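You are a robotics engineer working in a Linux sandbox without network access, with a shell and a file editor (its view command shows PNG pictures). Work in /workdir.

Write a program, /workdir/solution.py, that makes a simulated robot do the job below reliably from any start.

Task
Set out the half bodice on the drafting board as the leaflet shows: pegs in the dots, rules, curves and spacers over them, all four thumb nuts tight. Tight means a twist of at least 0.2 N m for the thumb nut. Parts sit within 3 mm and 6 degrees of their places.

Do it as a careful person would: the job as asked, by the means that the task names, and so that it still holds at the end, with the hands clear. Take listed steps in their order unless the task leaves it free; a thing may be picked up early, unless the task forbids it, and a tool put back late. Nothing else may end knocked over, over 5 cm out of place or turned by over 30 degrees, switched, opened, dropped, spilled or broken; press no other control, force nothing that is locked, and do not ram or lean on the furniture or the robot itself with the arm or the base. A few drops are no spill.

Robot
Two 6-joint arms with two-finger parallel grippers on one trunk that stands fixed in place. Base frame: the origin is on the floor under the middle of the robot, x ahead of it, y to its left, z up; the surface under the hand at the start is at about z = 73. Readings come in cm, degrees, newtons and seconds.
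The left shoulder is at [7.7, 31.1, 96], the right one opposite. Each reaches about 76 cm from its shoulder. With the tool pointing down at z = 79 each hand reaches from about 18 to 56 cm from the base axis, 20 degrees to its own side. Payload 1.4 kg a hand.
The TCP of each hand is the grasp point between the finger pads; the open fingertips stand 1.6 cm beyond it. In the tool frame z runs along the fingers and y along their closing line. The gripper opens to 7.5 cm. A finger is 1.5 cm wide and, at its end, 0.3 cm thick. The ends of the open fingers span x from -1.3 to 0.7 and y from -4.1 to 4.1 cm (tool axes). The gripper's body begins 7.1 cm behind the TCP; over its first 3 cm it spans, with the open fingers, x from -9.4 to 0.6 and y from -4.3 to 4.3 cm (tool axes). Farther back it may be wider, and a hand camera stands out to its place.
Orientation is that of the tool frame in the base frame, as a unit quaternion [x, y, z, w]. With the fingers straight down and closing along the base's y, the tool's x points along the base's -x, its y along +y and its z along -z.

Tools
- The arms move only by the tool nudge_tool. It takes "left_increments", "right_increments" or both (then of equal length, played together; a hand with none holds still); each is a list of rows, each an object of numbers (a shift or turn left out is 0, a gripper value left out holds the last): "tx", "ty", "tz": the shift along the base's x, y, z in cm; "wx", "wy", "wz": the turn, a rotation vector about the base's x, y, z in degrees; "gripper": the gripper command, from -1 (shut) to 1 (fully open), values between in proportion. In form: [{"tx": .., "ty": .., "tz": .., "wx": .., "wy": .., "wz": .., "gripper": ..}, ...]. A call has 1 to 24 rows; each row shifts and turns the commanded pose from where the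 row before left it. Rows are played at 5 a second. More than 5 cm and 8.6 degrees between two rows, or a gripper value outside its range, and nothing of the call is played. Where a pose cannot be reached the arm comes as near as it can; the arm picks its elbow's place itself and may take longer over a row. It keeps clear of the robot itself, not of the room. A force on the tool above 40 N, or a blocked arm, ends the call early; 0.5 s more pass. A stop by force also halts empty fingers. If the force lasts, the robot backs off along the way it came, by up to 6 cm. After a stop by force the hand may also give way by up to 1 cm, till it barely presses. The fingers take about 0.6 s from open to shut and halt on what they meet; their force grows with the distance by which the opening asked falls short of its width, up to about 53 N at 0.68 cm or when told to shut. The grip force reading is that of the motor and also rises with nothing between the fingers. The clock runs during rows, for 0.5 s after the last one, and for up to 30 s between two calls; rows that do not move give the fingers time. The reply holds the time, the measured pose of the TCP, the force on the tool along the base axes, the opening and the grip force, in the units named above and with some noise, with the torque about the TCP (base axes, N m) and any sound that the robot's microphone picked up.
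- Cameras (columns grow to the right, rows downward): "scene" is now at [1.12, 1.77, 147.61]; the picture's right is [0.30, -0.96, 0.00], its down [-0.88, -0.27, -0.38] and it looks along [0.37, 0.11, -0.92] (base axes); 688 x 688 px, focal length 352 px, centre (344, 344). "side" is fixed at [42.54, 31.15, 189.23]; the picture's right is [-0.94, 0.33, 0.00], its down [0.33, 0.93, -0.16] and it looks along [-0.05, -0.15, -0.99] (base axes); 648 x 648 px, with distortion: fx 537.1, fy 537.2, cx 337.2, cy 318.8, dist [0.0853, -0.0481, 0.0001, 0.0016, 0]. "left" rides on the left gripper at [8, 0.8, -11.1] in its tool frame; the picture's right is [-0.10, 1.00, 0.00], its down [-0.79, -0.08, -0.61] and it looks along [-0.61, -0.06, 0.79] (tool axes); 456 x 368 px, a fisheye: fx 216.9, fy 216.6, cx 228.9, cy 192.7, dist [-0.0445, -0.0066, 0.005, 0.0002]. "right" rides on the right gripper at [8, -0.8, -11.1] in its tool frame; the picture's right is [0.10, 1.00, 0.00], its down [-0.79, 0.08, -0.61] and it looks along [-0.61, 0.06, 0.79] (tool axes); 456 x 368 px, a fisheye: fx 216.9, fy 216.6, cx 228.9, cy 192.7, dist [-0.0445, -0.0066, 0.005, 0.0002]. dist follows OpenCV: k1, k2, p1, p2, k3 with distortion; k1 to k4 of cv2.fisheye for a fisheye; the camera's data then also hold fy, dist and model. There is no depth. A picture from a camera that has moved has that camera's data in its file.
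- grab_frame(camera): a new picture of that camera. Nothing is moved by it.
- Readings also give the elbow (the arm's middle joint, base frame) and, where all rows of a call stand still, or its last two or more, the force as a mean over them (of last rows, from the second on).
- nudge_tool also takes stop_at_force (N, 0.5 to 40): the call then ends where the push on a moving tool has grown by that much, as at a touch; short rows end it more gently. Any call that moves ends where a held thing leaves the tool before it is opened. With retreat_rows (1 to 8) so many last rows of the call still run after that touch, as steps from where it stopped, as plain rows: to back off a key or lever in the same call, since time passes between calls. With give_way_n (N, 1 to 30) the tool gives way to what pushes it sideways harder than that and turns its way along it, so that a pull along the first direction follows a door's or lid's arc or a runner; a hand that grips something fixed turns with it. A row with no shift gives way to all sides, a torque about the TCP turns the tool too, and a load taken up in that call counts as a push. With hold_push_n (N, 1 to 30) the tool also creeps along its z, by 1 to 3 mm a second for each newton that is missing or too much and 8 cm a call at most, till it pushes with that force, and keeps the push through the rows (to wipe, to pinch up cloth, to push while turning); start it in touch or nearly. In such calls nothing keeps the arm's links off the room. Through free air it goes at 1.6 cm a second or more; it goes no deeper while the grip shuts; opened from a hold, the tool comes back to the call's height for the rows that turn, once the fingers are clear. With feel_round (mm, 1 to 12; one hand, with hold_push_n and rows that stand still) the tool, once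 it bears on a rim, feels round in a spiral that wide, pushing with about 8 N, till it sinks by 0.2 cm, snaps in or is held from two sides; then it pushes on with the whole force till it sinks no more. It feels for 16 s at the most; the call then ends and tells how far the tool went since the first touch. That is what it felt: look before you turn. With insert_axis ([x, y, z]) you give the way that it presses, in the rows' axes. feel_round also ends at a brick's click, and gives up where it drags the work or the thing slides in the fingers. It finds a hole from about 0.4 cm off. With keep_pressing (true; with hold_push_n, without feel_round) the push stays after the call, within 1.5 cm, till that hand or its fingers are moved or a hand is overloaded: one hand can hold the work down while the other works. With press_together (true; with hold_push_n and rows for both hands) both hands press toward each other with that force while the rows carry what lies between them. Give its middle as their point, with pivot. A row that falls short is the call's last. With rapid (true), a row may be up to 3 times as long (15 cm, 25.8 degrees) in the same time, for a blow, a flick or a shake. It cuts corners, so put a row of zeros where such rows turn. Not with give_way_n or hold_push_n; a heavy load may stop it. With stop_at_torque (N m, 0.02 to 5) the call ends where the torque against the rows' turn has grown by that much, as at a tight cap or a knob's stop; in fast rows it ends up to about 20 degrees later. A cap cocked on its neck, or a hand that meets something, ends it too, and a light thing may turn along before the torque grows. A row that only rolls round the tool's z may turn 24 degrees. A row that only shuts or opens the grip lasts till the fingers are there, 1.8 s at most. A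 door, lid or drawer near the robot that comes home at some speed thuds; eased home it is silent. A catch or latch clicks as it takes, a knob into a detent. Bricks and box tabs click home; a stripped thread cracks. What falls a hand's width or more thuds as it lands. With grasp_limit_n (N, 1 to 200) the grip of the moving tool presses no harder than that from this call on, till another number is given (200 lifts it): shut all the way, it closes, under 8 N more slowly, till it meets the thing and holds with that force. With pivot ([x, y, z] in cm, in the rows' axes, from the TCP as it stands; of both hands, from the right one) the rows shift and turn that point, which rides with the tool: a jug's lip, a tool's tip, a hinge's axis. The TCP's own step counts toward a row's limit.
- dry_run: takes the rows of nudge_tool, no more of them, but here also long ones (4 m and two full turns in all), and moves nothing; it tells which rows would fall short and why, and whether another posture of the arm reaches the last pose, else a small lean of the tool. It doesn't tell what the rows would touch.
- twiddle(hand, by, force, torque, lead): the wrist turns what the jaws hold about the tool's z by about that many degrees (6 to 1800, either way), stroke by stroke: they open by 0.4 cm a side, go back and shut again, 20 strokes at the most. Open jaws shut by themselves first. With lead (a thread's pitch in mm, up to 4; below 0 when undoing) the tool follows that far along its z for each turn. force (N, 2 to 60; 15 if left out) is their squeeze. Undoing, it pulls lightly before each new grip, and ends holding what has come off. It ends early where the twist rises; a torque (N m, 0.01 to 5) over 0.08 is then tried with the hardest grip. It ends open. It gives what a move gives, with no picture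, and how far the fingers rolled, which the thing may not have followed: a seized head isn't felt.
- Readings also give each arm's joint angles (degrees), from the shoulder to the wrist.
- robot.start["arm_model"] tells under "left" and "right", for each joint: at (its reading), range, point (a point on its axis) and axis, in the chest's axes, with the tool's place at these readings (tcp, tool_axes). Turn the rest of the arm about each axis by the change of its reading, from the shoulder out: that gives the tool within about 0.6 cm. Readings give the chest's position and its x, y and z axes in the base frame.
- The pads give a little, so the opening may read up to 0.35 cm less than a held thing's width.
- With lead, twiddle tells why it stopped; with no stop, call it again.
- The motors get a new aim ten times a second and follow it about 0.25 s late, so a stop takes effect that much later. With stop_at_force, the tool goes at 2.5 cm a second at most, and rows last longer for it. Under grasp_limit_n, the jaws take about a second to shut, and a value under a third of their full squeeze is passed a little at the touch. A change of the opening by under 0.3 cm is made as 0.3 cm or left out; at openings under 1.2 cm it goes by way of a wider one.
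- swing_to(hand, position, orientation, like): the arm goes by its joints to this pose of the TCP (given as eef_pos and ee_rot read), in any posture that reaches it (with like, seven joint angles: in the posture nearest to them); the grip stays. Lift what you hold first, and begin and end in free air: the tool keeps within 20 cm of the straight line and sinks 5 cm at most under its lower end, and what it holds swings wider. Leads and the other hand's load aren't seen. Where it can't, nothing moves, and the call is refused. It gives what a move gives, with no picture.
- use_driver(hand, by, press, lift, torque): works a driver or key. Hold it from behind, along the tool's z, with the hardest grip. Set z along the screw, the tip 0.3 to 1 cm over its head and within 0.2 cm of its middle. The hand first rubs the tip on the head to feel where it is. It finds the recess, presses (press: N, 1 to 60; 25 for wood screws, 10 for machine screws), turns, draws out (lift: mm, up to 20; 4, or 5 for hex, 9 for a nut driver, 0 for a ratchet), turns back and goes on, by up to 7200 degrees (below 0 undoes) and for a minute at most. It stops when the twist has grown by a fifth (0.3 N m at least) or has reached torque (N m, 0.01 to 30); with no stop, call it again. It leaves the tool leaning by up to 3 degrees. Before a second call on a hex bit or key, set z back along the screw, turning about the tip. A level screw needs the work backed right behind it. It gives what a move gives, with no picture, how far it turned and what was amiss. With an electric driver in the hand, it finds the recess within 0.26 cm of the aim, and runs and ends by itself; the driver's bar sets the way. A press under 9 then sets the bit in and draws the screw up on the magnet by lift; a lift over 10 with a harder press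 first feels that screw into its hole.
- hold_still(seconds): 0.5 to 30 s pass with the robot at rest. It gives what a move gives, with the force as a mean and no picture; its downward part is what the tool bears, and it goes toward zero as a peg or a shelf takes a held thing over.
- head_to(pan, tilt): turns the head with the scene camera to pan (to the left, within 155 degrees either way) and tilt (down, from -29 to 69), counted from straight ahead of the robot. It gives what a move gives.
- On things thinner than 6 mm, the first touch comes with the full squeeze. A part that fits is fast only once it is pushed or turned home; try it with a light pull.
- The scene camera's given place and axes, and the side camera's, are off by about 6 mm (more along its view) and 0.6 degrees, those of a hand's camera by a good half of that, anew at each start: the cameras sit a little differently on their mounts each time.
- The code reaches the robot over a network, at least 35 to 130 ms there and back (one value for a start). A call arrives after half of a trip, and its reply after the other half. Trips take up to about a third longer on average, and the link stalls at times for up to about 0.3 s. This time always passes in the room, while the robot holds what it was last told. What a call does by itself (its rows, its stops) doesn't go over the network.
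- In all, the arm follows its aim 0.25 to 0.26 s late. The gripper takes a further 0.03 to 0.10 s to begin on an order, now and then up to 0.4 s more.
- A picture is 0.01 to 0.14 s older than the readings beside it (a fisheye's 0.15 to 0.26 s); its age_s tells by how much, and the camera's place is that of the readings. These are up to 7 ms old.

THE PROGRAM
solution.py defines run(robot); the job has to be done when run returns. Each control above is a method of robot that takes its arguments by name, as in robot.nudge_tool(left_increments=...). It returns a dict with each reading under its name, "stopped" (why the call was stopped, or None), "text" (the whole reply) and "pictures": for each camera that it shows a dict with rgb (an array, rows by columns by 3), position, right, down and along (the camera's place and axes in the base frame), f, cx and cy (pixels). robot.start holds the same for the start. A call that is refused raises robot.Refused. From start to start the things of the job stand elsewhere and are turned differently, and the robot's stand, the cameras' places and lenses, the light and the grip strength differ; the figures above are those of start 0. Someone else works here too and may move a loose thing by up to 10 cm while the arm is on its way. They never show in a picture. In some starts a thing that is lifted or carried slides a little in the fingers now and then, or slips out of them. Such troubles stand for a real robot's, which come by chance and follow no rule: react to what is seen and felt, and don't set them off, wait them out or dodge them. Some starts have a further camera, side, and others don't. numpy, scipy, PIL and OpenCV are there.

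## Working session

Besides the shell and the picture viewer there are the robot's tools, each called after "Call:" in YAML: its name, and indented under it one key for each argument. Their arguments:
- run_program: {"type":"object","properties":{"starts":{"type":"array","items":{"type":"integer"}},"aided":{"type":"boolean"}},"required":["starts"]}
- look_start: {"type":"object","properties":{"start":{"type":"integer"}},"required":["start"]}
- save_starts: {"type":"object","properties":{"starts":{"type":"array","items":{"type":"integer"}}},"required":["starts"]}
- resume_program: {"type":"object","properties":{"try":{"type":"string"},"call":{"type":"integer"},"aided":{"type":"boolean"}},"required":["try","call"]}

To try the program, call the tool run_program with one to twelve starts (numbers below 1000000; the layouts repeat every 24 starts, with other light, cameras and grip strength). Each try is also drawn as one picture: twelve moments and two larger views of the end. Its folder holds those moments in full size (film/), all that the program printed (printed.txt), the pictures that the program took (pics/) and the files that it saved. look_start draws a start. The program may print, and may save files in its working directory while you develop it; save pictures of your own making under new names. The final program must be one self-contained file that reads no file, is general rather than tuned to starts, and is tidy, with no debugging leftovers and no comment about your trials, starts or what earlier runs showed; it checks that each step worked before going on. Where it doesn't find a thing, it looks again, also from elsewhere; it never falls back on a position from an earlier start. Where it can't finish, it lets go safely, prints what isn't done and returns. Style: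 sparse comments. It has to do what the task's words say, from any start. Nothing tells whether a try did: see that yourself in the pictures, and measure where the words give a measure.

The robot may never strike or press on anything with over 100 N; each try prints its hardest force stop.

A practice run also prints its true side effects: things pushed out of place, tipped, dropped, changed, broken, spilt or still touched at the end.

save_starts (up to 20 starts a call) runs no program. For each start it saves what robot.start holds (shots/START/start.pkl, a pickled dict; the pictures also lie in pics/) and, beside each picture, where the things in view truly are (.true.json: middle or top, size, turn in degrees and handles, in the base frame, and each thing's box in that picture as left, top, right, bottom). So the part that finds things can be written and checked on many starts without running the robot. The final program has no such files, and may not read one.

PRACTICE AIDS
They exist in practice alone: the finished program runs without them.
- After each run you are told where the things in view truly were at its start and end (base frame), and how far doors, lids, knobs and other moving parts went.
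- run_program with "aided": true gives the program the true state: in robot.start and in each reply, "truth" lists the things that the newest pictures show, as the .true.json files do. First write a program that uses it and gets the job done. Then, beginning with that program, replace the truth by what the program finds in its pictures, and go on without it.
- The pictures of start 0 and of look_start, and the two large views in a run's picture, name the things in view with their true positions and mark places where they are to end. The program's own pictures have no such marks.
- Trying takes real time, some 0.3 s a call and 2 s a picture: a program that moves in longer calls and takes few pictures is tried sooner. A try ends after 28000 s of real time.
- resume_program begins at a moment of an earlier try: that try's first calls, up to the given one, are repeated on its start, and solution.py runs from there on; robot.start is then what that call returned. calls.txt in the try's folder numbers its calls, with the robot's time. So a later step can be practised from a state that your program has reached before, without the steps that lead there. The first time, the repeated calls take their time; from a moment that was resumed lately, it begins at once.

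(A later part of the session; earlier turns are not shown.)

```bash
cd /workdir && cat src/j_job.py; cat src/h_stock.py
```

```text
# ---------------------------------------------------------------- the job

class Job(Hands):
    def choose(self, place):
        """The thing that is easiest to bring to a place, and the first leg of its way."""
        options = [(plan(self.arms, self.relief(thing), self.board, thing, self.board @ place.pose), thing)
                   for thing in self.loose(place.shape) if thing.pose is not None]
        options = [(leg, thing) for leg, thing in options if leg is not None]
        return min(options, key=lambda o: o[0].cost + 6 * self.doubts(place.shape, o[1].pose) + 40 * askew(o[1].pose), default=(None, None))

    def bring(self, place):
        """Take one leg toward filling a place. Gives the arm that filled it, if one did."""
        leg, thing = self.choose(place)
        if leg is None:
            self.hunt(place.shape)
            leg, thing = self.choose(place)
        if leg is None:
            raise Trouble(f"nothing for {place.name} is in sight and in reach")
        arm = leg.arm
        note("PLAN", place.name, arm.hand, leg.kind, leg.cost, "tilt", deg(tilt_of(leg.start @ leg.grip)), deg(tilt_of(leg.end @ leg.grip)), deg(lean_of(leg.start)), deg(lean_of(leg.end)), deg(arm.solve(leg.start @ leg.grip)).round(), deg(arm.solve(leg.end @ leg.grip)).round())  #D
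        start = self.approach(leg, thing)
        if start is None:
            return None
        if leg.kind == "drag":
            return self.drag(leg, thing, start)
        self.take(leg, thing, start)
        if leg.kind == "relay":
            return self.lay_down(arm, leg.end)
        try:
            self.seat(leg, thing, place)
        except Trouble:
            if holding(arm, thing.shape) or apart(arm.tool @ arm.load[1], leg.end) > 0.6:
                raise
        thing.place, thing.pose, arm.load = place, self.board @ place.pose, None
        return arm

    def set_out(self, place):
        """Fill one place. After any trouble the hands are freed and the table is looked over anew."""
        upset = False
        for _ in range(16):
            checkpoint(self)  #D
            try:
                if upset:
                    self.clear_hands()
                while self.mishaps:
                    upset |= not self.look_round(*self.mishaps.pop())
                if upset:
                    self.take_stock()
                    upset = False
                arm = None if any(thing.place is place for thing in self.things) else self.bring(place)
                for thing in self.things:
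                    if thing.place is place:
                        return self.confirm(self.run_down(thing) if place.shape is NUT else arm, thing)
            except (Trouble, self.robot.Refused) as trouble:
                note("TROUBLE", trouble)  #D
                print(f"Trying again for {place.name}: {trouble}.")
                upset = True
        raise Trouble(f"{place.name} could not be set")

    def withdraw(self):
        for _ in range(3):
            try:
                self.clear_hands()
                return self.park_all()
            except (Trouble, self.robot.Refused) as trouble:
                print(f"Trying again to withdraw: {trouble}.")


def run(robot):
    job, to_do = Job(robot), list(STEPS)
    try:
        job.survey()
        job.take_stock()
        while to_do:
            job.set_out(to_do[0])
            to_do.pop(0)
        print("The half bodice is set out and its nuts are tight.")
    except Exception as trouble:
        print(f"Gave up: {trouble}. Not done: {', '.join(place.name for place in to_do)}.")
    job.withdraw()


# ---------------------------------------------------------------- finding the loose things

def find_pegs(picture, centre, radius):
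    """Likely poses of upright pegs round centre, the best first."""
    side = unit(np.cross(UP, picture.place[:3, 3] - centre))
    shaft = np.outer(np.linspace(1.9, 4.3, 7), UP)
    ends = np.outer((0.2, 0.7, 5.0, 5.4), UP)
    X = np.vstack([shaft - 0.15 * side, shaft + 0.15 * side, shaft - 0.75 * side, shaft + 0.75 * side, ends])
    weights = np.r_[[1 / 14] * 14, [-1 / 18] * 18]
    steps = np.arange(-radius, radius, 0.15)
    places = centre + vec(steps[:, None], steps, 0)
    gold = np.minimum(picture.colour(GOLD, True) / 0.2, 1) * picture.open
    score = (picture.sample(gold, picture.pixel(places[:, :, None] + X)) @ weights).astype(np.float32)
    score = cv2.GaussianBlur(score, (0, 0), 1)
    return [shift(places[p]) for p in summits(score, 17, 0.35)]


def right_way_round(picture, shape, T):
    """Turn a rule end for end if its middle hole shows at the other place."""
    if shape.lopsided:
        spots = apply(T, np.array([1, -1])[:, None, None] * (shape.holes[1] + ring(0, 0.2, 6)[0]) + UP * THICK)
        beside = spots + 0.8 * (T @ flat(0, 0, 0, shape.headings[0]))[:3, 1] * np.array([1, -1] * 3)[:, None]
        level = picture.sample(picture.grey, picture.pixel(spots)) / (picture.sample(picture.grey, picture.pixel(beside)) + 1)
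        here, there = level.mean(1)
        if picture.shows(spots).all() and there < min(here - 0.1, 0.85):
            return T @ flat(0, 0, 0, np.pi)
    return T


def least_share(shape):
    """How much of a thing's outline has to be made out."""
    return {PEG: 0.32, SPACER: 0.32, NUT: 0.42}.get(shape, 0.5)


def best_fits(views, shape, guesses, doubt, reaches):
    fits = [fit_part(views, shape, T, shift(apply(T, shape.middle)), doubt, reaches) for T in guesses]
    note("fits", [(round(float(share), 2), count, int(deg(lean_of(T)))) for T, share, count in fits])  #D
    return best_first((count, T) for T, share, count in fits if share > least_share(shape) and count > 25)[:1]


def fallen_slabs(views, shape, site, relief):
    guesses = [T for view in views for z in (TABLE, TABLE + 1.4, TOP + 0.6) for _, T in find_slabs(view, shape, square(site, 11), z)[:1]]
    return best_fits(views, shape, guesses, (0.2, 0.2, 0.1, 1.5, 1.5, 1.5), (14, 10, 6, 4, 2.5, 1.5))


def fallen_pegs(views, shape, site, relief):
    """A peg in any attitude: the line on which most lies of what all views show as narrow and gold."""
    step = 0.2
    steps = np.arange(-9, 9, step)
    X = vec(site[0, 3] + steps[:, None, None], site[1, 3] + steps[:, None], np.arange(TABLE - 1, TOP + 6, step))
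    gold, seen = [], []
    for view in views:
        image = cv2.morphologyEx(np.minimum(view.colour(GOLD, True) / 0.2, 1), cv2.MORPH_TOPHAT, np.ones((17, 17)))
        seen.append(relief.shown(view, X))
        gold.append(np.where(seen[-1], view.sample(image, view.pixel(X)), 1))
    solid = gaussian_filter(np.min(gold, 0) * np.minimum(np.sum(seen, 0) / 2, 1) ** 2 * (relief.height(X) < X[..., 2]), 1.2)
    cells = np.transpose(np.unravel_index(np.argsort(-solid, axis=None)[:1500], solid.shape))
    R = np.array([about(2, yaw) @ about(1, lean) for lean in rad(np.arange(0, 91, 9))
                  for yaw in np.linspace(0, 2 * np.pi, 1 + int(40 * np.sin(lean)), endpoint=False)])
    score = 0
    for along in np.linspace(-2, 2, 9) / step:
        at = np.rint(cells[:, None] + along * R[:, :, 2]).astype(int).clip(0, np.array(solid.shape) - 1)
        score = score + solid[at[..., 0], at[..., 1], at[..., 2]] / 9
    i, j = np.unravel_index(score.argmax(), score.shape)
    note("hull", score.max(), X[tuple(cells[i])], R[j][:, 2])  #D
    guesses = [pose(R[j], X[tuple(cells[i])]) @ shift(-shape.middle)] if score.max() > 0.2 else []
    return best_fits(views, shape, guesses, (0.15, 0.15, 0.15, 0.3, 0.3, 0.5), (4, 2.5, 1.5))


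def likeness(fields, shape, T, relief):
    """How well the edges and the colour of a nut or spacer at T show in the views, each of which may be off by some pixels."""
    slips = grid(*[np.arange(-5, 5.1, 0.5)] * 2)
    total, count, colours = 0, 20, []
    for view, field in fields.items():
        X, D = shape.creases(view.eye(T))
        shown = relief.shown(view, apply(T, X))
        if shown.sum() > 5:
            uv, _, n = view.edge_axes(T, X[shown], D[shown])
            scores = np.sum(view.sample(field, uv + slips[:, None]) * np.c_[n[:, 0] ** 2 - n[:, 1] ** 2, 2 * n.prod(1)], (1, 2))
            best = np.argmax(scores * (1 - 0.003 * np.sum(slips ** 2, 1)))
            total, count = total + scores[best], count + shown.sum()
            rgb = view.sample(view.rgb, view.pixel(apply(T, 0.7 * X[shown] + 0.3 * shape.middle)) + slips[best])
            colours += list(np.ptp(rgb, axis=1) > 0.2 * (rgb.mean(1) + 20))
    return (total / count + 0.03 * (np.sin(lean_of(T)) < 0.01)) * np.mean(np.r_[colours, shape is NUT] == (shape is NUT))


def fallen_discs(views, shape, site, relief):
    """For each spot that looks like a nut or spacer, its likeliest attitude."""
    spots, found = [], []
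    for view in views:
        for T in disc_spots(view, shape, square(site, 11), TABLE + 1)[:5]:
            eye = view.place[:3, 3]
            ray = eye + np.outer(np.arange(8, 50, 0.1), unit(T[:3, 3] + 0.6 * shape.height * UP - eye))
            spot = ray[np.argmax(ray[:, 2] < relief.height(ray) + 0.8)]
            spot[2] = relief.height(spot)
            if all(norm(spot - other) > 0.8 for other in spots):
                spots.append(spot)
    attitudes = [flat(0, 0, 0, yaw) @ tipped(shape, lean) for lean in rad(np.arange(0, 181 if shape is NUT else 91, 30))
                 for yaw in rad(np.arange(0, 360, 30 if np.sin(lean) > 0.1 else 360))]
    match, fields = rim_matcher(views, shape), {view: view.edge_field() for view in views}
    for spot in spots:
        guesses = [T for _, T in best_first(hit for A in attitudes for hit in match(shift(spot) @ A, 0.8, 0.13)[:1])]
        poses = [T for T in guesses if np.sin(lean_of(T)) < 0.1]
        poses += [fit_part(views, shape, T, shift(apply(T, shape.middle)), (0.15, 0.15, 0.15, 0.3, 0.3, 0.05), (4, 2.5, 1.5))[0]
                  for T in guesses[:4] if np.sin(lean_of(T)) > 0.1]
        found += best_first((likeness(fields, shape, T, relief), T) for T in poses)[:1]
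    note("discs", [(round(float(s), 2), apply(T, shape.middle), int(deg(lean_of(T)))) for s, T in best_first(found)])  #D
    return [(score, T) for score, T in found if score > 0.33]


def come_to_rest(shape, T, relief):
    """A measured pose, made level and set on the ground where it is nearly so. A round thing's y is made level."""
    middle, axis = apply(T, shape.middle), T[:3, 2] * (1 if shape is NUT else np.sign(T[2, 2]))
    lean = np.arccos(axis[2].clip(-1, 1))
    if shape.round:
        square_lean = np.pi / 2 * round(2 * lean / np.pi)
        lean = square_lean if abs(lean - square_lean) < rad(8 if shape is PEG else 12) else lean
        T = pose(about(2, np.arctan2(axis[1], axis[0])) @ about(1, lean), middle) @ shift(-shape.middle)
    X = apply(T, shape.hull)
    grounds = np.r_[relief.height(X), relief.height(X) - 1.4] if shape is PEG and lean == 0 else relief.height(X)
    ground = grounds[np.abs(grounds - X[:, 2].min()).argmin()]
    if lean == 0 if shape.round else np.abs(apply(T, shape.outline)[:, 2] - ground).max() < 0.25:
        return levelled(T, ground)
    return lift(ground - X[:, 2].min()) @ T if shape.round and abs(ground - X[:, 2].min()) < 0.5 else T


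def find_fallen(views, shape, site, relief):
    """Poses of such things round site, however they lie, from several views."""
    finder, poses = fallen_pegs if shape is PEG else fallen_discs if shape.round else fallen_slabs, []
    for _, T in best_first(finder(views, shape, site, relief)):
        core = apply(T, shape.core)
        buried = np.mean(relief.height(core) > core[:, 2] + 0.2) > 0.5
        if not buried and all(norm(apply(T, shape.middle) - apply(other, shape.middle)) > 0.8 * shape.width for other in poses):
            poses.append(come_to_rest(shape, T, relief))
    return poses


class Stock(Table):
    def __init__(self, robot):
        super().__init__(robot)
        self.things = [Thing(name, shape) for name, (shape, _) in PARTS.items()]
        for name, shape, count in (("peg", PEG, 5), ("nut", NUT, 4), ("spacer", SPACER, 3)):
            self.things += [Thing(name, shape) for _ in range(count)]
        self.letdowns, self.mishaps = [], []

    def loose(self, shape):
        return [thing for thing in self.things if thing.shape is shape and thing.place is None]

    def doubts(self, shape, T):
        """How often such a thing was looked for at T in vain."""
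        return sum(sought is shape and apart(T, spot) < 1.5 for sought, spot in self.letdowns)

    def on_board(self, T):
        return (np.abs((inv(self.board) @ T)[:2, 3]) < BOARD[2, :2]).all()

    def spot_lying(self, picture, shape):
        """Poses of such things on the table or on the board, the likeliest first."""
        everything = picture.open.copy()
        hide_prism(picture, apply(self.board, BOARD), TOP - 0.5, TOP)
        find = find_discs if shape.round else find_slabs
        found = find(picture, shape, WORK_AREA, TABLE)
        picture.open = everything - picture.open
        found += [(score, T) for score, T in find(picture, shape, WORK_AREA, TOP) if self.on_board(T)
                  and norm(apply(self.board, list(PINS.values()))[:, :2] - T[:2, 3], axis=1).min() > 1.2]
        picture.open = everything
        found = [(score - 0.1 * self.doubts(shape, T), T) for score, T in found]
        return [T for score, T in best_first(found) if score > {NUT: 0.7, SPACER: 0.45}.get(shape, 0.35)]

    def locate(self, picture, things):
        shape = things[0].shape
        for thing in things:
            thing.pose = None
        for thing, T in zip(things, self.spot_lying(picture, shape)):
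            T = fit_part([picture], shape, T, T, (1e-4, 1e-4, 0.03, 0.3, 0.3, 1e-3), (2, 1.5))[0]
            thing.pose = right_way_round(picture, shape, T)
            hide_thing(picture, shape, T, -0.1)

    def take_stock(self):
        """Find all that is not yet in its place, with the head camera."""
        picture = self.scene()
        self.follow_board(picture)
        hide_prism(picture, apply(self.leaflet, LEAFLET), TABLE, LEAFLET_TOP)
        for thing in self.things:
            if thing.place is not None or thing.traced:
                hide_thing(picture, thing.shape, thing.pose)
        for shape in [shape for shape, _ in PARTS.values()] + [PEG, NUT, SPACER]:
            things = [thing for thing in self.loose(shape) if not thing.traced]
            if shape is PEG:
                self.spot_rack(picture)
            elif things:
                self.locate(picture, things)
        note("stock", [(t.name, None if t.pose is None else t.pose[:3, 3]) for t in self.things if t.place is None])  #D

    def spot_rack(self, picture):
        rack = find_rack(picture)
        if rack is None:
            return
        if self.rack is not None and rack[:3, 0] @ self.rack[:3, 0] < 0:
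            rack = rack @ flat(0, 0, 0, np.pi)
        for k, peg in enumerate(thing for thing in self.things if thing.shape is PEG):
            if not peg.lifted:
                peg.pose = shift(apply(rack, (4.0 * k - 8, 0, PEG_IN_RACK - TABLE)))
        self.rack = rack
        hide_prism(picture, apply(rack, RACK * (1, 0.8, 1)), TABLE + 1, RACK_TOP + (1.5 if self.loose(PEG) else 0))

    def nudge_rack(self, step, measured):
        self.rack = step @ self.rack
        for peg in self.loose(PEG):
            if peg is not measured and not peg.lifted and peg.pose is not None:
                peg.pose = step @ peg.pose

    def lose(self, thing, T):
        """Note that a thing may lie anywhere near T now, and in any attitude."""
        thing.pose, thing.place, thing.traced = None, None, False
        self.mishaps.append((thing.shape, T))

    def views_of(self, site):
        """Up to three hand pictures of a place, from different sides."""
        yaw, tilt, far = grid(rad(np.arange(0, 360, 15)), rad((-15, 0, 15, 28, 40)), (21, 27)).T
        past_fingers = unit(vec(-1, 0, 4))
        T = flat(*site[:2, 3], TOP, yaw) @ pose(pointing(0, tilt)) @ shift(-LENS - np.outer(far, past_fingers))
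        sides, relief, tours = move(T[:, :3, :3], past_fingers), self.relief(), []
        for arm in self.arms:
            cramped = np.maximum(PLATE_X - apply(T, BODY)[..., 0].min(1), 0)
            costs, total, chosen = pose_costs(arm, relief, T, 7.5) + (tilt / 0.4) ** 2 + far / 3 + 2 * cramped, arm.parked, []
            while len(chosen) < 3 and np.isfinite(costs).any():
                chosen.append(costs.argmin())
                total += costs.min() - 100
                gaps = norm(sides - sides[chosen[-1]], axis=1)
                costs = costs + np.where(gaps < 0.15, np.inf, 60 * np.maximum(0.6 - gaps, 0) ** 2)
            tours.append((total, arm, T[chosen]))
        _, arm, tour = min(tours, key=lambda tour: tour[0])
        views = []
        for T in tour:
            self.travel(arm, T, 7.5)
            arm.hold()
            views.append(arm.look())
        return views

    def look_round(self, shape, site):
        """Look closely for such things near site. Tells whether one was found that had been missing."""
        missing = [thing for thing in self.loose(shape) if thing.pose is None]
        views = self.views_of(site) if missing or shape is not PEG else []
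        if views and shape is PEG and not missing[0].lifted:
            self.spot_rack(views[0])
        elif len(views) > 1:
            for thing in self.things:
                if thing.shape is shape and thing.pose is not None and (shape is PEG or thing.place is not None):
                    for view in views:
                        hide_thing(view, shape, thing.pose, 0)
            for view in views: note("round", view, None, None)  #D
            checkpoint(self); NOTES.append(("site", CLOCK["calls"], site, None, self.loose(shape)[0].name, None))  #D
            for T in find_fallen(views, shape, site, self.relief(*self.loose(shape))):
                self.assign(shape, right_way_round(views[0], shape, T))
        return any(thing.pose is not None for thing in missing)

    def assign(self, shape, T):
        """Take T for the thing that was thought to be there, else for a missing one."""
        near = [thing for thing in self.loose(shape) if thing.pose is not None and apart(thing.pose, T) < 2 and shape is not PEG]
        for thing in (near + [thing for thing in self.loose(shape) if thing.pose is None])[:1]:
            thing.pose, thing.traced = T, True
            note("FOUND", thing.name, apply(T, shape.middle), T[2, 3], "lean", deg(lean_of(T)), "yaw", deg(yaw_of(T))); truth_note(thing.name)  #D

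    def hunt(self, shape):
        """Go over the table with the hand cameras for a thing that the head camera does not show."""
        lost = min(self.loose(shape), key=lambda thing: thing.pose is not None)
        last = self.board if lost.pose is None else lost.pose
        lost.pose, lost.traced = None, False
        sites = flat(*grid((28, 45, 62), range(-45, 82, 17)).T, TABLE, 0)
        if not any(self.look_round(shape, site) for site in sorted([last, *sites], key=lambda T: apart(T, last))):
            self.letdowns = []

    def sight(self, arm, thing, search):
        """Measure a loose thing with the hand camera. Someone may have moved it, a rule even along itself."""
        picture, shape, known = arm.look(), thing.shape, thing.pose
        if not thing.traced:
            self.hide_known(picture, only_placed=True)
        z, guesses = known[2, 3], []
        doubt = (rad(0.2), rad(0.2), 1e-4 if shape.round else 0.04, 0.4, 0.4, {NUT: 0.2, SPACER: 0.1}.get(shape, 0.03))
        floor = z + (1.5 if shape is PEG else -0.1)
        if askew(known):
            doubt, floor = (rad(0.5), rad(0.5), rad(2), 0.3, 0.3, 0.03), 0
        elif not shape.round:
            guesses = [T for _, T in find_slabs(picture, shape, square(known, 11), z, yaw_of(known) + rad(np.arange(-30, 31, 3)))[:3]]
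        elif search and shape is PEG:
            guesses = find_pegs(picture, known[:3, 3], 3)
        elif shape is SPACER:
            guesses = [T for _, T in rim_matcher([picture], shape)(known, 3)[:3]]
        elif search:
            guesses = [T for _, T in find_discs(picture, shape, square(known, 4), z)[:3]]
        others, fits = [other.pose for other in self.loose(shape) if other.pose is not None], []
        for guess in sorted(guesses, key=lambda T: apart(T, known))[:3] + [known]:
            if all(apart(guess, other) >= apart(guess, known) for other in others):
                frame = flat(*apply(guess, shape.middle), yaw_of(guess))
                T, share, count = fit_part([picture], shape, guess, frame, doubt, (6, 4, 2.5, 1.5), floor)
                note("sight", picture, thing, T, share, count, "moved", (T[:2, 3] - known[:2, 3]) * 10, deg(wrap(yaw_of(T) - yaw_of(known))))  #D
                if share > least_share(shape) and count >= 7:
                    fits.append((count * (1.25 - 0.25 / share) + 4 * (apart(T, known) < 0.7), T))
                    if shape.round:
                        break
        if not fits:
            self.letdowns.append((shape, known))
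            self.lose(thing, known)
            raise Trouble(f"the {thing.name} is not where it was")
        T = best_first(fits)[0][1]
        thing.pose = right_way_round(picture, shape, T if askew(known) else levelled(T, z))
        if shape is PEG and search and not thing.lifted:
            self.nudge_rack(shift((thing.pose - known)[:3, 3]), thing)
```

```bash
cd /workdir && cat src/d_pic.py src/e_arm.py
```

```text
# ---------------------------------------------------------------- seeing

def summits(score, size, least, most=16):
    """Where the highest local peaks of a map lie, the best first."""
    peaks = np.argwhere((score == cv2.dilate(score, np.ones((size, size)))) & (score > least))
    return sorted(map(tuple, peaks), key=lambda p: -score[p])[:most]


class Picture:
    def __init__(self, data):
        self.rgb = data["rgb"].astype(np.float32)
        self.balance(self.rgb.reshape(-1, 3))
        self.f = np.array([data["f"], data.get("fy", data["f"])])
        self.c = np.array([data["cx"], data["cy"]])
        self.fisheye = np.array(data["dist"]) if data.get("model") == "fisheye" else None
        axes = Rotation.from_matrix(np.c_[data["right"], data["down"], data["along"]]).as_matrix()
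        self.place = pose(axes, data["position"])
        self.open = np.zeros(self.grey.shape, np.uint8)
        self.open[4:-4, 4:-4] = 1
        if self.fisheye is not None:
            v, u = np.indices(self.grey.shape)
            self.open[np.hypot(u - self.c[0], v - self.c[1]) > 1.02 * self.f[0]] = 0

    def balance(self, samples):
        """Take out the colour cast, given pixels that are mostly grey."""
        lit = samples[(samples.mean(1) > 30) & (samples.max(1) < 250)]
        if len(lit):
            self.rgb = self.rgb / np.median(lit / lit.mean(1, keepdims=True), 0)
        self.grey = self.rgb.mean(2)

    def bend(self, t):
        k, s = self.fisheye, t * t
        return 1 + s * (k[0] + s * (k[1] + s * (k[2] + s * k[3])))

    def project(self, X):
        if self.fisheye is None:
            return X[..., :2] / np.maximum(X[..., 2:], 1.0) * self.f + self.c
        r = np.hypot(X[..., 0], X[..., 1]) + 1e-9
        t = np.minimum(np.arctan2(r, X[..., 2]), 1.5)
        return X[..., :2] * (t * self.bend(t) / r)[..., None] * self.f + self.c

    def pixel(self, X):
        return self.project(apply(inv(self.place), X))

    def eye(self, T):
        return apply(inv(T), self.place[:3, 3])

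    @staticmethod
    def sample(image, uv):
        uv = np.atleast_2d(uv).astype(np.float32)
        return cv2.remap(image, uv.reshape(len(uv), -1, 2), None, cv2.INTER_LINEAR).reshape(uv.shape[:-1] + image.shape[2:])

    def span(self, length, z):
        """About how many pixels a length at height z covers."""
        return int(length * self.f[0] / (self.place[2, 3] - z)) | 1

    def shows(self, X):
        return (self.sample(self.open, self.pixel(X)) > 0) & ~behind_plate(self.place[:3, 3], X)

    def hide_hull(self, X, grow=3):
        hull = cv2.convexHull(np.rint(self.pixel(X)).astype(np.int32))
        cv2.fillConvexPoly(self.open, hull, 0)
        cv2.polylines(self.open, [hull], True, 0, 2 * grow)

    def colour(self, hue, pure=False):
        """How much of this hue each pixel holds; greys give 0. With pure, shading and neighbouring hues are left out."""
        a, b = self.rgb @ np.float32([0.707, -0.707, 0]), self.rgb @ np.float32([0.408, 0.408, -0.816])
        c, s = float(np.cos(rad(hue))), float(np.sin(rad(hue)))
        along, across = a * c + b * s, b * c - a * s
        if not pure:
            return np.maximum(along - 0.7 * np.abs(across), 0)
        below, above = (float(np.tan(rad(gap))) for gap in HUE_GAPS[hue])
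        return np.maximum(along - np.maximum(across / above, -across / below), 0) / (self.grey + 15)

    def patches(self, hue, size):
        """Near 1 where this hue is at its strongest within size pixels, 0 where it is missing."""
        amount = self.colour(hue, True)
        return amount / (cv2.dilate(cv2.blur(amount, (3, 3)), np.ones((size, size))) + 0.04)

    def dark_marks(self, size):
        closed = cv2.morphologyEx(self.grey, cv2.MORPH_CLOSE, np.ones((size, size)))
        return (closed - self.grey) / (closed + 20)

    def contrast(self):
        level = np.log(self.grey + 20)
        return np.clip(level - cv2.GaussianBlur(level, (0, 0), 3), -0.15, 0.15)

    def edge_field(self):
        """At each pixel the strength of an edge, as a vector at twice the angle of its normal."""
        level = np.log(self.rgb + 20)
        u, v = cv2.Scharr(level, -1, 1, 0) / 32, cv2.Scharr(level, -1, 0, 1) / 32
        field = np.dstack([(u * u - v * v).sum(2), (2 * u * v).sum(2)])
        steep = np.sqrt(norm(field, axis=2))
        return field * (self.open * steep / (steep + 0.03) / (cv2.dilate(steep, np.ones((3, 3))) + 1e-4) ** 2)[..., None]

    def search(self, layers, z, area, yaws, step=0.3):
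        """Slide weighted point patterns over the plane at height z. Gives the best score and pose at each place."""
        half = int(max(norm(X[:, :2], axis=1).max() for _, X, _ in layers) / step) + 2
        xs, ys = (np.arange(lo - half * step, hi + half * step, step) for lo, hi in area)
        uv = self.pixel(vec(xs[:, None], ys, z))
        seen = self.sample(self.open, uv)
        view = np.dstack([cv2.GaussianBlur(self.sample(image, uv) * seen, (0, 0), 0.7) for image, _, _ in layers])
        best = None
        for yaw in yaws:
            pattern = np.zeros((2 * half + 1, 2 * half + 1, len(layers)), np.float32)
            for k, (_, X, weights) in enumerate(layers):
                i, j = np.rint(X @ about(2, yaw)[:2].T / step + half).astype(int).T
                np.add.at(pattern, (i, j, k), weights)
            score = cv2.matchTemplate(view, pattern, cv2.TM_CCORR)
            if best is None:
                best, turn = score, np.full(score.shape, yaw)
            turn[score > best] = yaw
            best = np.maximum(best, score)
        return [(best[i, j], flat(xs[i + half], ys[j + half], z, turn[i, j])) for i, j in summits(best, 7, -np.inf)]

    def edge_axes(self, T, X, D):
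        """The pixels of an outline, and there the ways along it and outward."""
        uv = self.pixel(apply(T, X))
        t = unit(self.pixel(apply(T, X + 0.01 * D)) - uv)
        return uv, t, t[:, ::-1] * (-1, 1)

    def trace(self, image, T, X, D, reach, least, ridge=False, own=None):
        """Look across an outline for where image falls outward, for a dark line, or for any change in a colour image.

        With own, only places count where that falls outward too.
        """
        keep = self.shows(apply(T, X)) if len(X) else np.zeros(0, bool)
        X, D = X[keep], D[keep]
        if not len(X):
            return X, X[:, :2], X[:, :2], np.zeros(0, bool)
        uv, t, n = self.edge_axes(T, X, D)
        s = np.arange(-reach - 3, reach + 3.01, 0.25)
        m = len(s) - 24

        def across(values):
            profile = sum(self.sample(values, (uv + k * t)[:, None] + s[:, None] * n[:, None]) for k in (-1, 0, 1)) / 3
            return lambda k: profile[:, 12 + k:12 + k + m]

        at = across(image)
        if ridge:
            high, low = np.minimum(at(-10), at(10)), (at(-2) + at(0) + at(2)) / 3
            score = at(-8) + at(8) - at(-2) - at(2)
        elif image.ndim == 3:
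            high, low = norm(at(-6) - at(6), axis=2), 0
            score = norm(at(-3) + at(-1) - at(1) - at(3), axis=2)
        else:
            high, low = at(-6), at(6)
            score = at(-4) + at(-2) - at(2) - at(4)
        good = high - low > least[0] + least[1] * np.maximum(high, low)
        if own is not None:
            at = across(own)
            good &= at(-8) > 1.3 * at(8) + 0.03
        good[:, 1:-1] &= (score[:, 1:-1] >= score[:, :-2]) & (score[:, 1:-1] >= score[:, 2:])
        good[:, [0, -1]] = False
        i, j = np.arange(len(X)), np.argmax(good * score / (1 + (s[12:-12] / reach) ** 2), 1).clip(1, m - 2)
        a, b, c = score[i, j - 1], score[i, j], score[i, j + 1]
        off = s[12 + j] + 0.25 * np.clip((a - c) / (2 * (a - 2 * b + c) - 1e-6), -0.5, 0.5)
        return X, uv + off[:, None] * n, n, good[i, j]

    def peg_tip(self, T, ahead):
        """How far along ahead a peg's tip lies from where T has it: the gold is followed to its end."""
        X, D = PEG.tip(self.eye(T))
        uv, _, n = self.edge_axes(T, X, D)
        s = np.arange(-0.6 * norm(uv[4] - self.pixel(apply(T, PEG_LENGTH / 2 * UP))), 14, 0.2)
        at = uv + s[:, None, None] * n[4]
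        gold = self.sample(self.colour(GOLD, True), at[:, 2:7]).mean(1)
        last = s[np.cumsum(np.minimum(gold, 0.3) - np.clip(0.25 * gold[:15].mean(), 0.05, 0.14)).argmax()]
        step = norm(self.sample(self.rgb, at - 0.8 * n) - self.sample(self.rgb, at + 0.8 * n), axis=2)
        score = (step / (step + 40)).mean(1) * np.exp(-((s - last) / 3) ** 2)
        return s[score.argmax()] / ((self.pixel(apply(T, X[4]) + 0.1 * ahead) - uv[4]) @ n[4] * 10)

    def edge_misses(self, P, U, n, frame):
        """How far points lie from their traced edges, and how that changes with turns and shifts in frame."""
        uv = self.pixel(P)
        G = np.stack([np.sum((self.pixel(P + 1e-3 * e) - uv) * n, 1) * 1e3 for e in frame[:3, :3].T], 1)
        return np.sum((uv - U) * n, 1), np.c_[np.cross(apply(inv(frame), P), G), G]

    def fit_board(self, start, frame, doubt, reaches):
        white = self.rgb.min(2)

        def edges(_, T, reach):
            X, D = BOARD_RIM
            sheer = np.sum((self.eye(T) - X) * np.cross(D, UP), 1) < 0
            return [self.trace(white, T, *LINES, reach, (4, 0.1), ridge=True),
                    self.trace(white, T, DOT_RIMS[0], -DOT_RIMS[1], min(reach, 3), (8, 0.25)),
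                    self.trace(white, T, X[sheer], D[sheer], reach, (4, 0.1))]

        return fit([self], start, frame, doubt, edges, reaches)

    def find_board(self, yaws):
        X, D = BOARD_RIM
        out = 0.6 * np.cross(D, UP)
        marks = np.vstack([LINES[0], np.repeat(list(PINS.values()), 8, 0)])
        layers = [(self.dark_marks(7), marks, 3 / len(marks)),
                  (4 * self.contrast(), np.vstack([X - out, X + out]), np.repeat([1, -1], len(X)) / len(X))]
        return self.search(layers, TOP, ((18, 58), (-20, 50)), yaws)[0][1]

    def aim_at_board(self, board):
        """Turn the camera by a few degrees so that the board's lines fall on dark lines of the picture."""
        dark = (self.dark_marks(7) > 0.2) & (cv2.dilate(self.grey, np.ones((5, 5))) > 90) & (self.open > 0)
        nearness = np.exp(-cv2.distanceTransform((~dark).astype(np.uint8), cv2.DIST_L2, 3) ** 2 / 18)
        turns = rot(rad(grid(np.arange(-9, 9.1, 0.75), np.arange(-9, 9.1, 0.75), np.arange(-6, 7, 2))))
        P = apply(inv(self.place) @ board, LINES[0][::2])
        score = self.sample(nearness, self.project(P @ turns)).sum(1)
        self.place = self.place @ pose(turns[score.argmax()])

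    def fingertip(self, tool, opening, side):
        """The pixel of a finger's front corner, where it stands against something bright."""
        tip, root = self.pixel(apply(tool, [fingertip(opening, side), (0.2, side * (opening / 2 + 0.3), -1.3)]))
        way = unit(tip - root)
        along, across = np.arange(-22, 14, 0.25), np.arange(-14, 14, 0.25)
        uv = tip + along[:, None, None] * way + across[:, None] * way[::-1] * (-1, 1)
        patch = self.sample(self.grey, uv)
        dark, bright = np.percentile(patch[:24], 10), np.median(patch[-60:])
        labels = cv2.connectedComponents((patch < (dark + bright) / 2).astype(np.uint8))[1]
        finger = labels == np.bincount(labels[:8].ravel(), labels[:8].ravel() > 0).argmax()
        end = np.flatnonzero(finger.any(1))[-1]
        if bright < 1.8 * dark or not 30 < end < len(along) - 4 or finger[end - 6].sum() > 28:
            return None
        return uv[end, 0] + (np.nonzero(finger[end - 8:end + 1])[1].mean() * (uv[0, 1] - uv[0, 0]))


def fit(pictures, start, frame, doubt, edges, reaches):
    """Move a model from start till its edges lie on the pictures'.

    doubt: how far it may turn about and shift along the axes of frame. Gives the pose, the share of the
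    visible edge points that agree, and their number.
    """
    T, total, prior = start, np.zeros(6), 1 / np.square(doubt)
    for reach in reaches:
        traces = [joined(edges(picture, T, reach)) for picture in pictures]
        found = np.concatenate([trace[3] for trace in traces])
        if found.sum() < 6:
            return start, 0.0, 0
        for _ in range(3):
            r, J = joined([picture.edge_misses(apply(T, X), U, n, frame) for picture, (X, U, n, _) in zip(pictures, traces)])
            w = found / (1 + (r / (0.4 * reach)) ** 2) ** 2 / (0.45 * reach) ** 2
            H = J.T @ (J * w[:, None]) + np.diag(prior)
            total -= np.linalg.solve(H, J.T @ (w * r) + prior * total)
            T = frame @ pose(rot(total[:3]), total[3:]) @ inv(frame) @ start
    agree = found & (np.abs(r) < 0.8)
    return T, agree.mean(), int(agree.sum())


def fit_part(pictures, shape, start, frame, doubt, reaches, floor=0):
    hues = {picture: picture.colour(shape.hue, True) for picture in pictures if shape.hue}

    def edges(picture, T, reach):
        eye = picture.eye(T)
        X, D = shape.silhouette(eye)
        shown = apply(T, X)[:, 2] > floor
        X, D = X[shown], D[shown]
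        holes = [] if shape is PEG else [picture.trace(picture.rgb, T, *shape.hole_rims(eye), min(reach, 2 if shape is SPACER else 3), (12, 0))]
        if shape is SPACER:
            return [picture.trace(picture.grey, T, X, -D, min(reach, 2.5), (5, 0.1)),
                    picture.trace(picture.grey, T, *shape.wall_top(eye), min(reach, 2), (12, 0.25))] + holes
        if reach > 3:
            return [picture.trace(hues[picture], T, X, D, reach, (0.04, 0.25))]
        return [picture.trace(picture.rgb, T, X, D, reach, (10, 0), own=hues[picture])] + holes

    return fit(pictures, start, frame, doubt, edges, reaches)


def fingertip(opening, side):
    return vec(0.62, side * (opening / 2 + 0.1), 1.55)


# ---------------------------------------------------------------- moving

# What the readings miss: joint offsets, sag under gravity, the foot's lean and place, the camera's mount.
USUAL_ERRORS = np.r_[np.zeros(6), 0.006, 0.018, 0.14, np.zeros(11)]
DOWN = np.eye(6)[1]
ERROR_SPREAD = np.r_[rad([0.8, 1, 1.2, 3, 1.5, 3]), 0.004, 0.012, 0.07, rad([0.4, 0.7]), 1.5, 1, 0.7, rad([0.35] * 3), 0.3, 0.3, 0.6]


class Arm:
    """One arm: its readings, a calibrated model of where it truly is, and aims that take up its joints' friction."""

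    def __init__(self, robot, hand):
        self.robot, self.hand = robot, hand
        start = robot.start
        self.side = 1 if hand == "left" else -1
        self.foot = np.array(start["arm_model"][hand]["point"][0]) * (1, 1, 0) + start["chest position"]
        self.q = np.zeros(6)
        self.read(start)
        self.aim = self.reading
        self.given_mount = inv(self.reading) @ Picture(start["pictures"][hand]).place
        self.set_errors(USUAL_ERRORS)
        self.bias, self.wrist_lag = np.zeros(6), FRICTION.copy()
        self.parked = self.astray = False
        self.load = self.gripped = self.origin = None

    def read(self, reply):
        h, s = self.hand, -self.side
        self.reply = reply
        self.opening = reply[h + "_gripper_width"]
        self.reading = pose(Rotation.from_quat(reply[h + "_ee_rot"]).as_matrix(), reply[h + "_eef_pos"])
        q = rad((np.array(reply[h + "_joint angles"])[[0, 1, 3, 4, 5, 6]] - (0, 0, 0, 0, 90, 0)) * (s, 1, 1, 1, s, s))
        J = jacobian(q, np.zeros((1, 3)))[0]
        miss = self.reading[:3, 3] - self.foot - chain(q)[2][:3, 3]
        q += J.T @ np.linalg.solve(J @ J.T + 100 * np.eye(3), miss)
        self.q = np.clip(self.q, q - BACKLASH, q + BACKLASH)

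    def set_errors(self, x):
        self.errors = x
        self.stand = pose(rot([x[9], x[10], 0]), self.foot + x[11:14])
        self.mount = self.given_mount @ pose(rot(x[14:17]), x[17:20])

    def sag(self, q):
        axes, places, T = chain(q)
        shoulder, elbow, wrist = (places[..., j, :] for j in (1, 2, 3))
        masses = [(shoulder + elbow) / 2, elbow, wrist, T[..., :3, 3] - 11 * T[..., :3, 2] - 4 * T[..., :3, 0]]
        out = self.errors[:6] + 0 * q
        for j, weights in ((1, (1.0, 0.8, 1.1, 0.9)), (2, (0, 0, 1.1, 0.9)), (3, (0, 0, 0, 0.9))):
            lever = sum(w * (m - places[..., j, :]) for w, m in zip(weights, masses))
            out[..., j] += self.errors[5 + j] * np.sum(np.cross(UP, lever) * axes[..., j, :], -1) / 100
        return out

    def true(self, q):
        return self.stand @ chain(q + self.sag(q))[2]

    def solve(self, T, rounds=3):
        q = exact = unchain(inv(self.stand) @ T)
        for _ in range(rounds):
            q = exact - self.sag(q)
        return q

    @property
    def tool(self):
        return self.true(self.q)

    def calibrate(self, views, board, board_doubt):
        """Fit the errors to views of the board and of the fingertips, some of them in touch with the board.

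        Gives the board's pose and how many views agree.
        """
        Q, seen = np.array([v.q for v in views]), np.array([v.board for v in views])
        tips = [(fingertip(v.opening, side), uv) for v in views for side, uv in v.tips if uv is not None]
        usual = np.r_[USUAL_ERRORS, board[:2, 3], yaw_of(board)]
        spread = np.r_[ERROR_SPREAD, board_doubt, board_doubt, board_doubt / 80]

        def misses(x):
            self.set_errors(x[:-3])
            D = inv(self.true(Q) @ self.mount) @ flat(x[-3], x[-2], TOP, x[-1]) @ inv(seen)
            at_tips = [(views[0].project(apply(inv(self.mount), X)) - uv) / 0.5 for X, uv in tips]
            touches = [lowest_corner(inv(self.mount @ v.board), v.opening) / 0.04 for v in views if v.touching]
            return np.concatenate([D[:, :3, 3].ravel() / 0.05, deg(rotvec(D[:, :3, :3])).ravel() / 0.1, *at_tips, touches])

        def costs(z):
            m = misses(usual + z * spread)
            drift = (self.true(Q) - chain(Q)[2])[:, :3, 3].mean(0) - self.foot
            return np.r_[np.sign(m) * 2 * np.sqrt(np.log1p(m * m / 4)), z, drift / 0.5]

        x = usual + spread * least_squares(costs, (np.r_[self.errors, usual[-3:]] - usual) / spread).x
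        agree = norm(misses(x)[:3 * len(views)].reshape(-1, 3), axis=1) < 4
        return flat(x[-3], x[-2], TOP, x[-1]), agree.sum()

    def send(self, aims, opening=None, regrip=None, **options):
        """Play joint aims; with regrip the jaws open that wide for them and shut again. False if the robot stopped on the way."""
        if self.astray:
            self.find_aim()
        rows, stride = [], 3 if options.get("rapid") else 1
        for A in shift(self.foot) @ chain(np.asarray(aims))[2]:
            step = np.r_[A[:3, 3] - self.aim[:3, 3], deg(rotvec(A[:3, :3] @ self.aim[:3, :3].T))]
            n = int(max(norm(step[:3]) / 4.9, norm(step[3:]) / 8.5) / stride) + 1
            step = np.round(step / n, 2)
            rows += [dict(zip(("tx", "ty", "tz", "wx", "wy", "wz"), map(float, step))) for _ in range(n)]
            self.aim = pose(rot(n * rad(step[3:])) @ self.aim[:3, :3], self.aim[:3, 3] + n * step[:3])
        if opening is not None:
            rows[0]["gripper"] = float(np.clip(opening / 3.75 - 1, -1, 1))
        if regrip is not None:
            rows = [{"gripper": regrip / 3.75 - 1}, *rows, {"gripper": -1.0}]
        for k in range(0, len(rows), 24):
            reply = self.robot.nudge_tool(**{self.hand + "_increments": rows[k:k + 24]}, **options)
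            cut_short = bool(reply["stopped"]) or "out of reach" in reply["text"]
            if cut_short:
                note("SHORT", k, len(rows), [l for l in reply["text"].split("\n") if not l.startswith(("left_", "right_", "chest", "head", "time"))], deg(self.q).round())  #D
                break
        self.read(reply)
        if cut_short:
            self.aim, self.astray = self.reading, "torque" not in (reply["stopped"] or "")
            if self.load is not None and "left the tool" in (reply["stopped"] or ""):
                raise Trouble(f"the {self.load[0].name} slipped out of the fingers")
        return not cut_short

    def find_aim(self):
        """After a call was cut short the commanded pose is only roughly known: set it anew."""
        goal = shift(self.foot) @ chain(self.q + self.bias)[2]
        try:
            self.robot.swing_to(hand=self.hand, position=goal[:3, 3].tolist(),
                                orientation=Rotation.from_matrix(goal[:3, :3]).as_quat().tolist())
            self.aim, self.astray = goal, False
        except self.robot.Refused:
            note("NO SWING")  #D
            self.aim = self.reading

    def follow(self, path, rest=2, free=True, **options):
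        """Play joint targets, each aim leading its joint by the friction in the direction it travels."""
        at, run, aims = self.q, np.zeros(6), []
        for q in path:
            step = np.where(np.abs(q - at) > rad(0.06), q - at, 0)
            at, run = at + step, np.where(step * run < 0, 0, run) + step
            aims.append(q + self.bias + np.sign(run) * FRICTION)
            self.q = np.clip(self.q, q - rad(0.7), q + rad(0.7))
        done = self.send(aims + aims[-1:] * rest, **options)
        if done and rest and free:
            self.bias += 0.5 * (np.abs(run) > rad(1.2)) * np.clip(path[-1] - self.q, -rad(0.8), rad(0.8))
            self.bias = self.bias.clip(-rad(2), rad(2))
        return done

    def line(self, T, speed=2.0, **options):
        A = self.tool
        span = max(norm(T[:3, 3] - A[:3, 3]), deg(norm(rotvec(T[:3, :3] @ A[:3, :3].T))) / 3) / speed
        return self.follow(self.solve(between(A, T, eased(int(1.5 * span) + 2))), **options)

    def hold(self, rows=2, **options):
        """Stand still with the aims in the middle of the friction."""
        return self.send([self.q + self.bias] * rows, **options)

    def raised(self, T, gap, points):
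        """The pose from which the shoulder alone lowers points of the tool's frame by gap, so that the tool comes to T."""
        q = self.solve(T)
        return self.true(q + DOWN * gap / jacobian(q, points)[:, 2, 1].mean())

    def arc_misses(self, q, points, targets):
        """By how much points of the tool's frame would pass their targets if the shoulder alone lowered them."""
        for _ in range(2):
            way = jacobian(q, points)[:, :, 1]
            off = apply(self.true(q), points) - targets
            turn = -off[:, 2:] / way[:, 2:]
            q = q + DOWN * turn.mean()
        return (off + way * turn)[:, :2]

    def wrist_step(self, points, targets):
        """The wrist's turns that mend those misses, how far each moves the points, and how far all together do."""
        miss = self.arc_misses(self.q, points, targets).ravel()
        J = np.stack([self.arc_misses(self.q + 1e-3 * e, points, targets).ravel() - miss for e in np.eye(6)[3:]], 1) * 1e3
        step = -np.linalg.solve(J.T @ J + np.diag([1, 1, 1 if len(points) > 1 else 1e4]), J.T @ miss)
        return step, norm((J * step).reshape(-1, 2, 3), axis=1).max(0), norm((J @ step).reshape(-1, 2), axis=1).max()

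    def trim(self, points, targets, within):
        """Mend the misses by the wrist. A joint sticks under a small step, so it backs off and lands anew till it is right."""
        for _ in range(12):
            step, effects, miss = self.wrist_step(points, targets)
            if miss < within or np.abs(step).max() > rad(2):
                break
            moving = np.r_[0, 0, 0, effects >= min(0.65 * within, effects.max())]
            goal = self.q + moving * np.r_[0, 0, 0, step]
            back, home = goal + self.bias - moving * (FRICTION + rad(2.2)), goal + self.bias + moving * self.wrist_lag
            self.q = self.q - moving * rad(3)
            self.send([back, back, home, home, home])
            self.wrist_lag += 0.3 * moving * np.clip(goal - self.q, -rad(0.5), rad(0.5))

    def dip(self, point, z, force=4.0):
        """Lower a point of the tool's frame to height z by the shoulder alone, pressing lightly. Gives its height."""
        lever = -jacobian(self.q, [point])[0, 2, 1]
        spare = force * lever / STIFFNESS[1]
        height = apply(self.tool, point)[2]
        for _ in range(6):
            turn = max(min((height - z) / lever, spare + 0.4 / lever), spare)
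            self.follow(self.q + np.outer((0.4, 0.7, 1), DOWN * turn), rest=1, free=False)
            before, height = height, apply(self.tool, point)[2]
            if height < z + 0.15 or height > before - 0.07:
                break
        return height

    def touch(self, z):
        """Set the fingertips down lightly on a surface at about height z. Gives how far over z they stop."""
        corners = finger_points(self.opening, FINGER[:1])
        corner = corners[apply(self.tool, corners)[:, 2].argmin()]
        return self.dip(corner, z - 0.8, force=2.5) - z

    def rock(self, point, sideways, down=3.0):
        """Press a point of the tool's frame down, and push it to and fro with the wrist in four directions."""
        J = jacobian(self.q, [point])[0]
        ways = apply(flat(0, 0, 0, yaw_of(self.tool)), [(1, 0, 0), (0, 1, 0), (0.7, 0.7, 0), (-0.7, 0.7, 0)])
        forces = sideways * np.array([0.6, 1, 0.3, -0.3, -1, -0.6])[:, None] * ways[:, None]
        aims = []
        for force in forces.reshape(-1, 3):
            leads = np.outer(np.linspace(1, 0, 9), force * (1, 1, 0)) @ J - down * J[2]
            options = self.q + self.bias + leads / STIFFNESS + np.sign(leads) * FRICTION * (0, 1, 0, 1, 1, 1)
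            room = off_plate(apply(shift(self.foot) @ chain(options)[2], BODY))
            aims.append(options[np.argmax(room >= min(0.7, room[-1]))])
        self.send(aims)

    def look(self):
        picture = Picture(self.robot.grab_frame(camera=self.hand)["pictures"][self.hand])
        tool = self.tool
        picture.q, picture.opening, picture.place = self.q, self.opening, tool @ self.mount
        for side in (-1, 1):
            for k in (0, 4, 6):
                picture.hide_hull(apply(tool, finger_points(self.opening, FINGER[k:k + (5 if k == 0 else 3)], [side])), 2)
        picture.hide_hull(apply(tool, np.vstack([HOUSING * (1, 1.3, 1), grid((-8, 0), (-4, 4), (-20,))])))
        return picture
```

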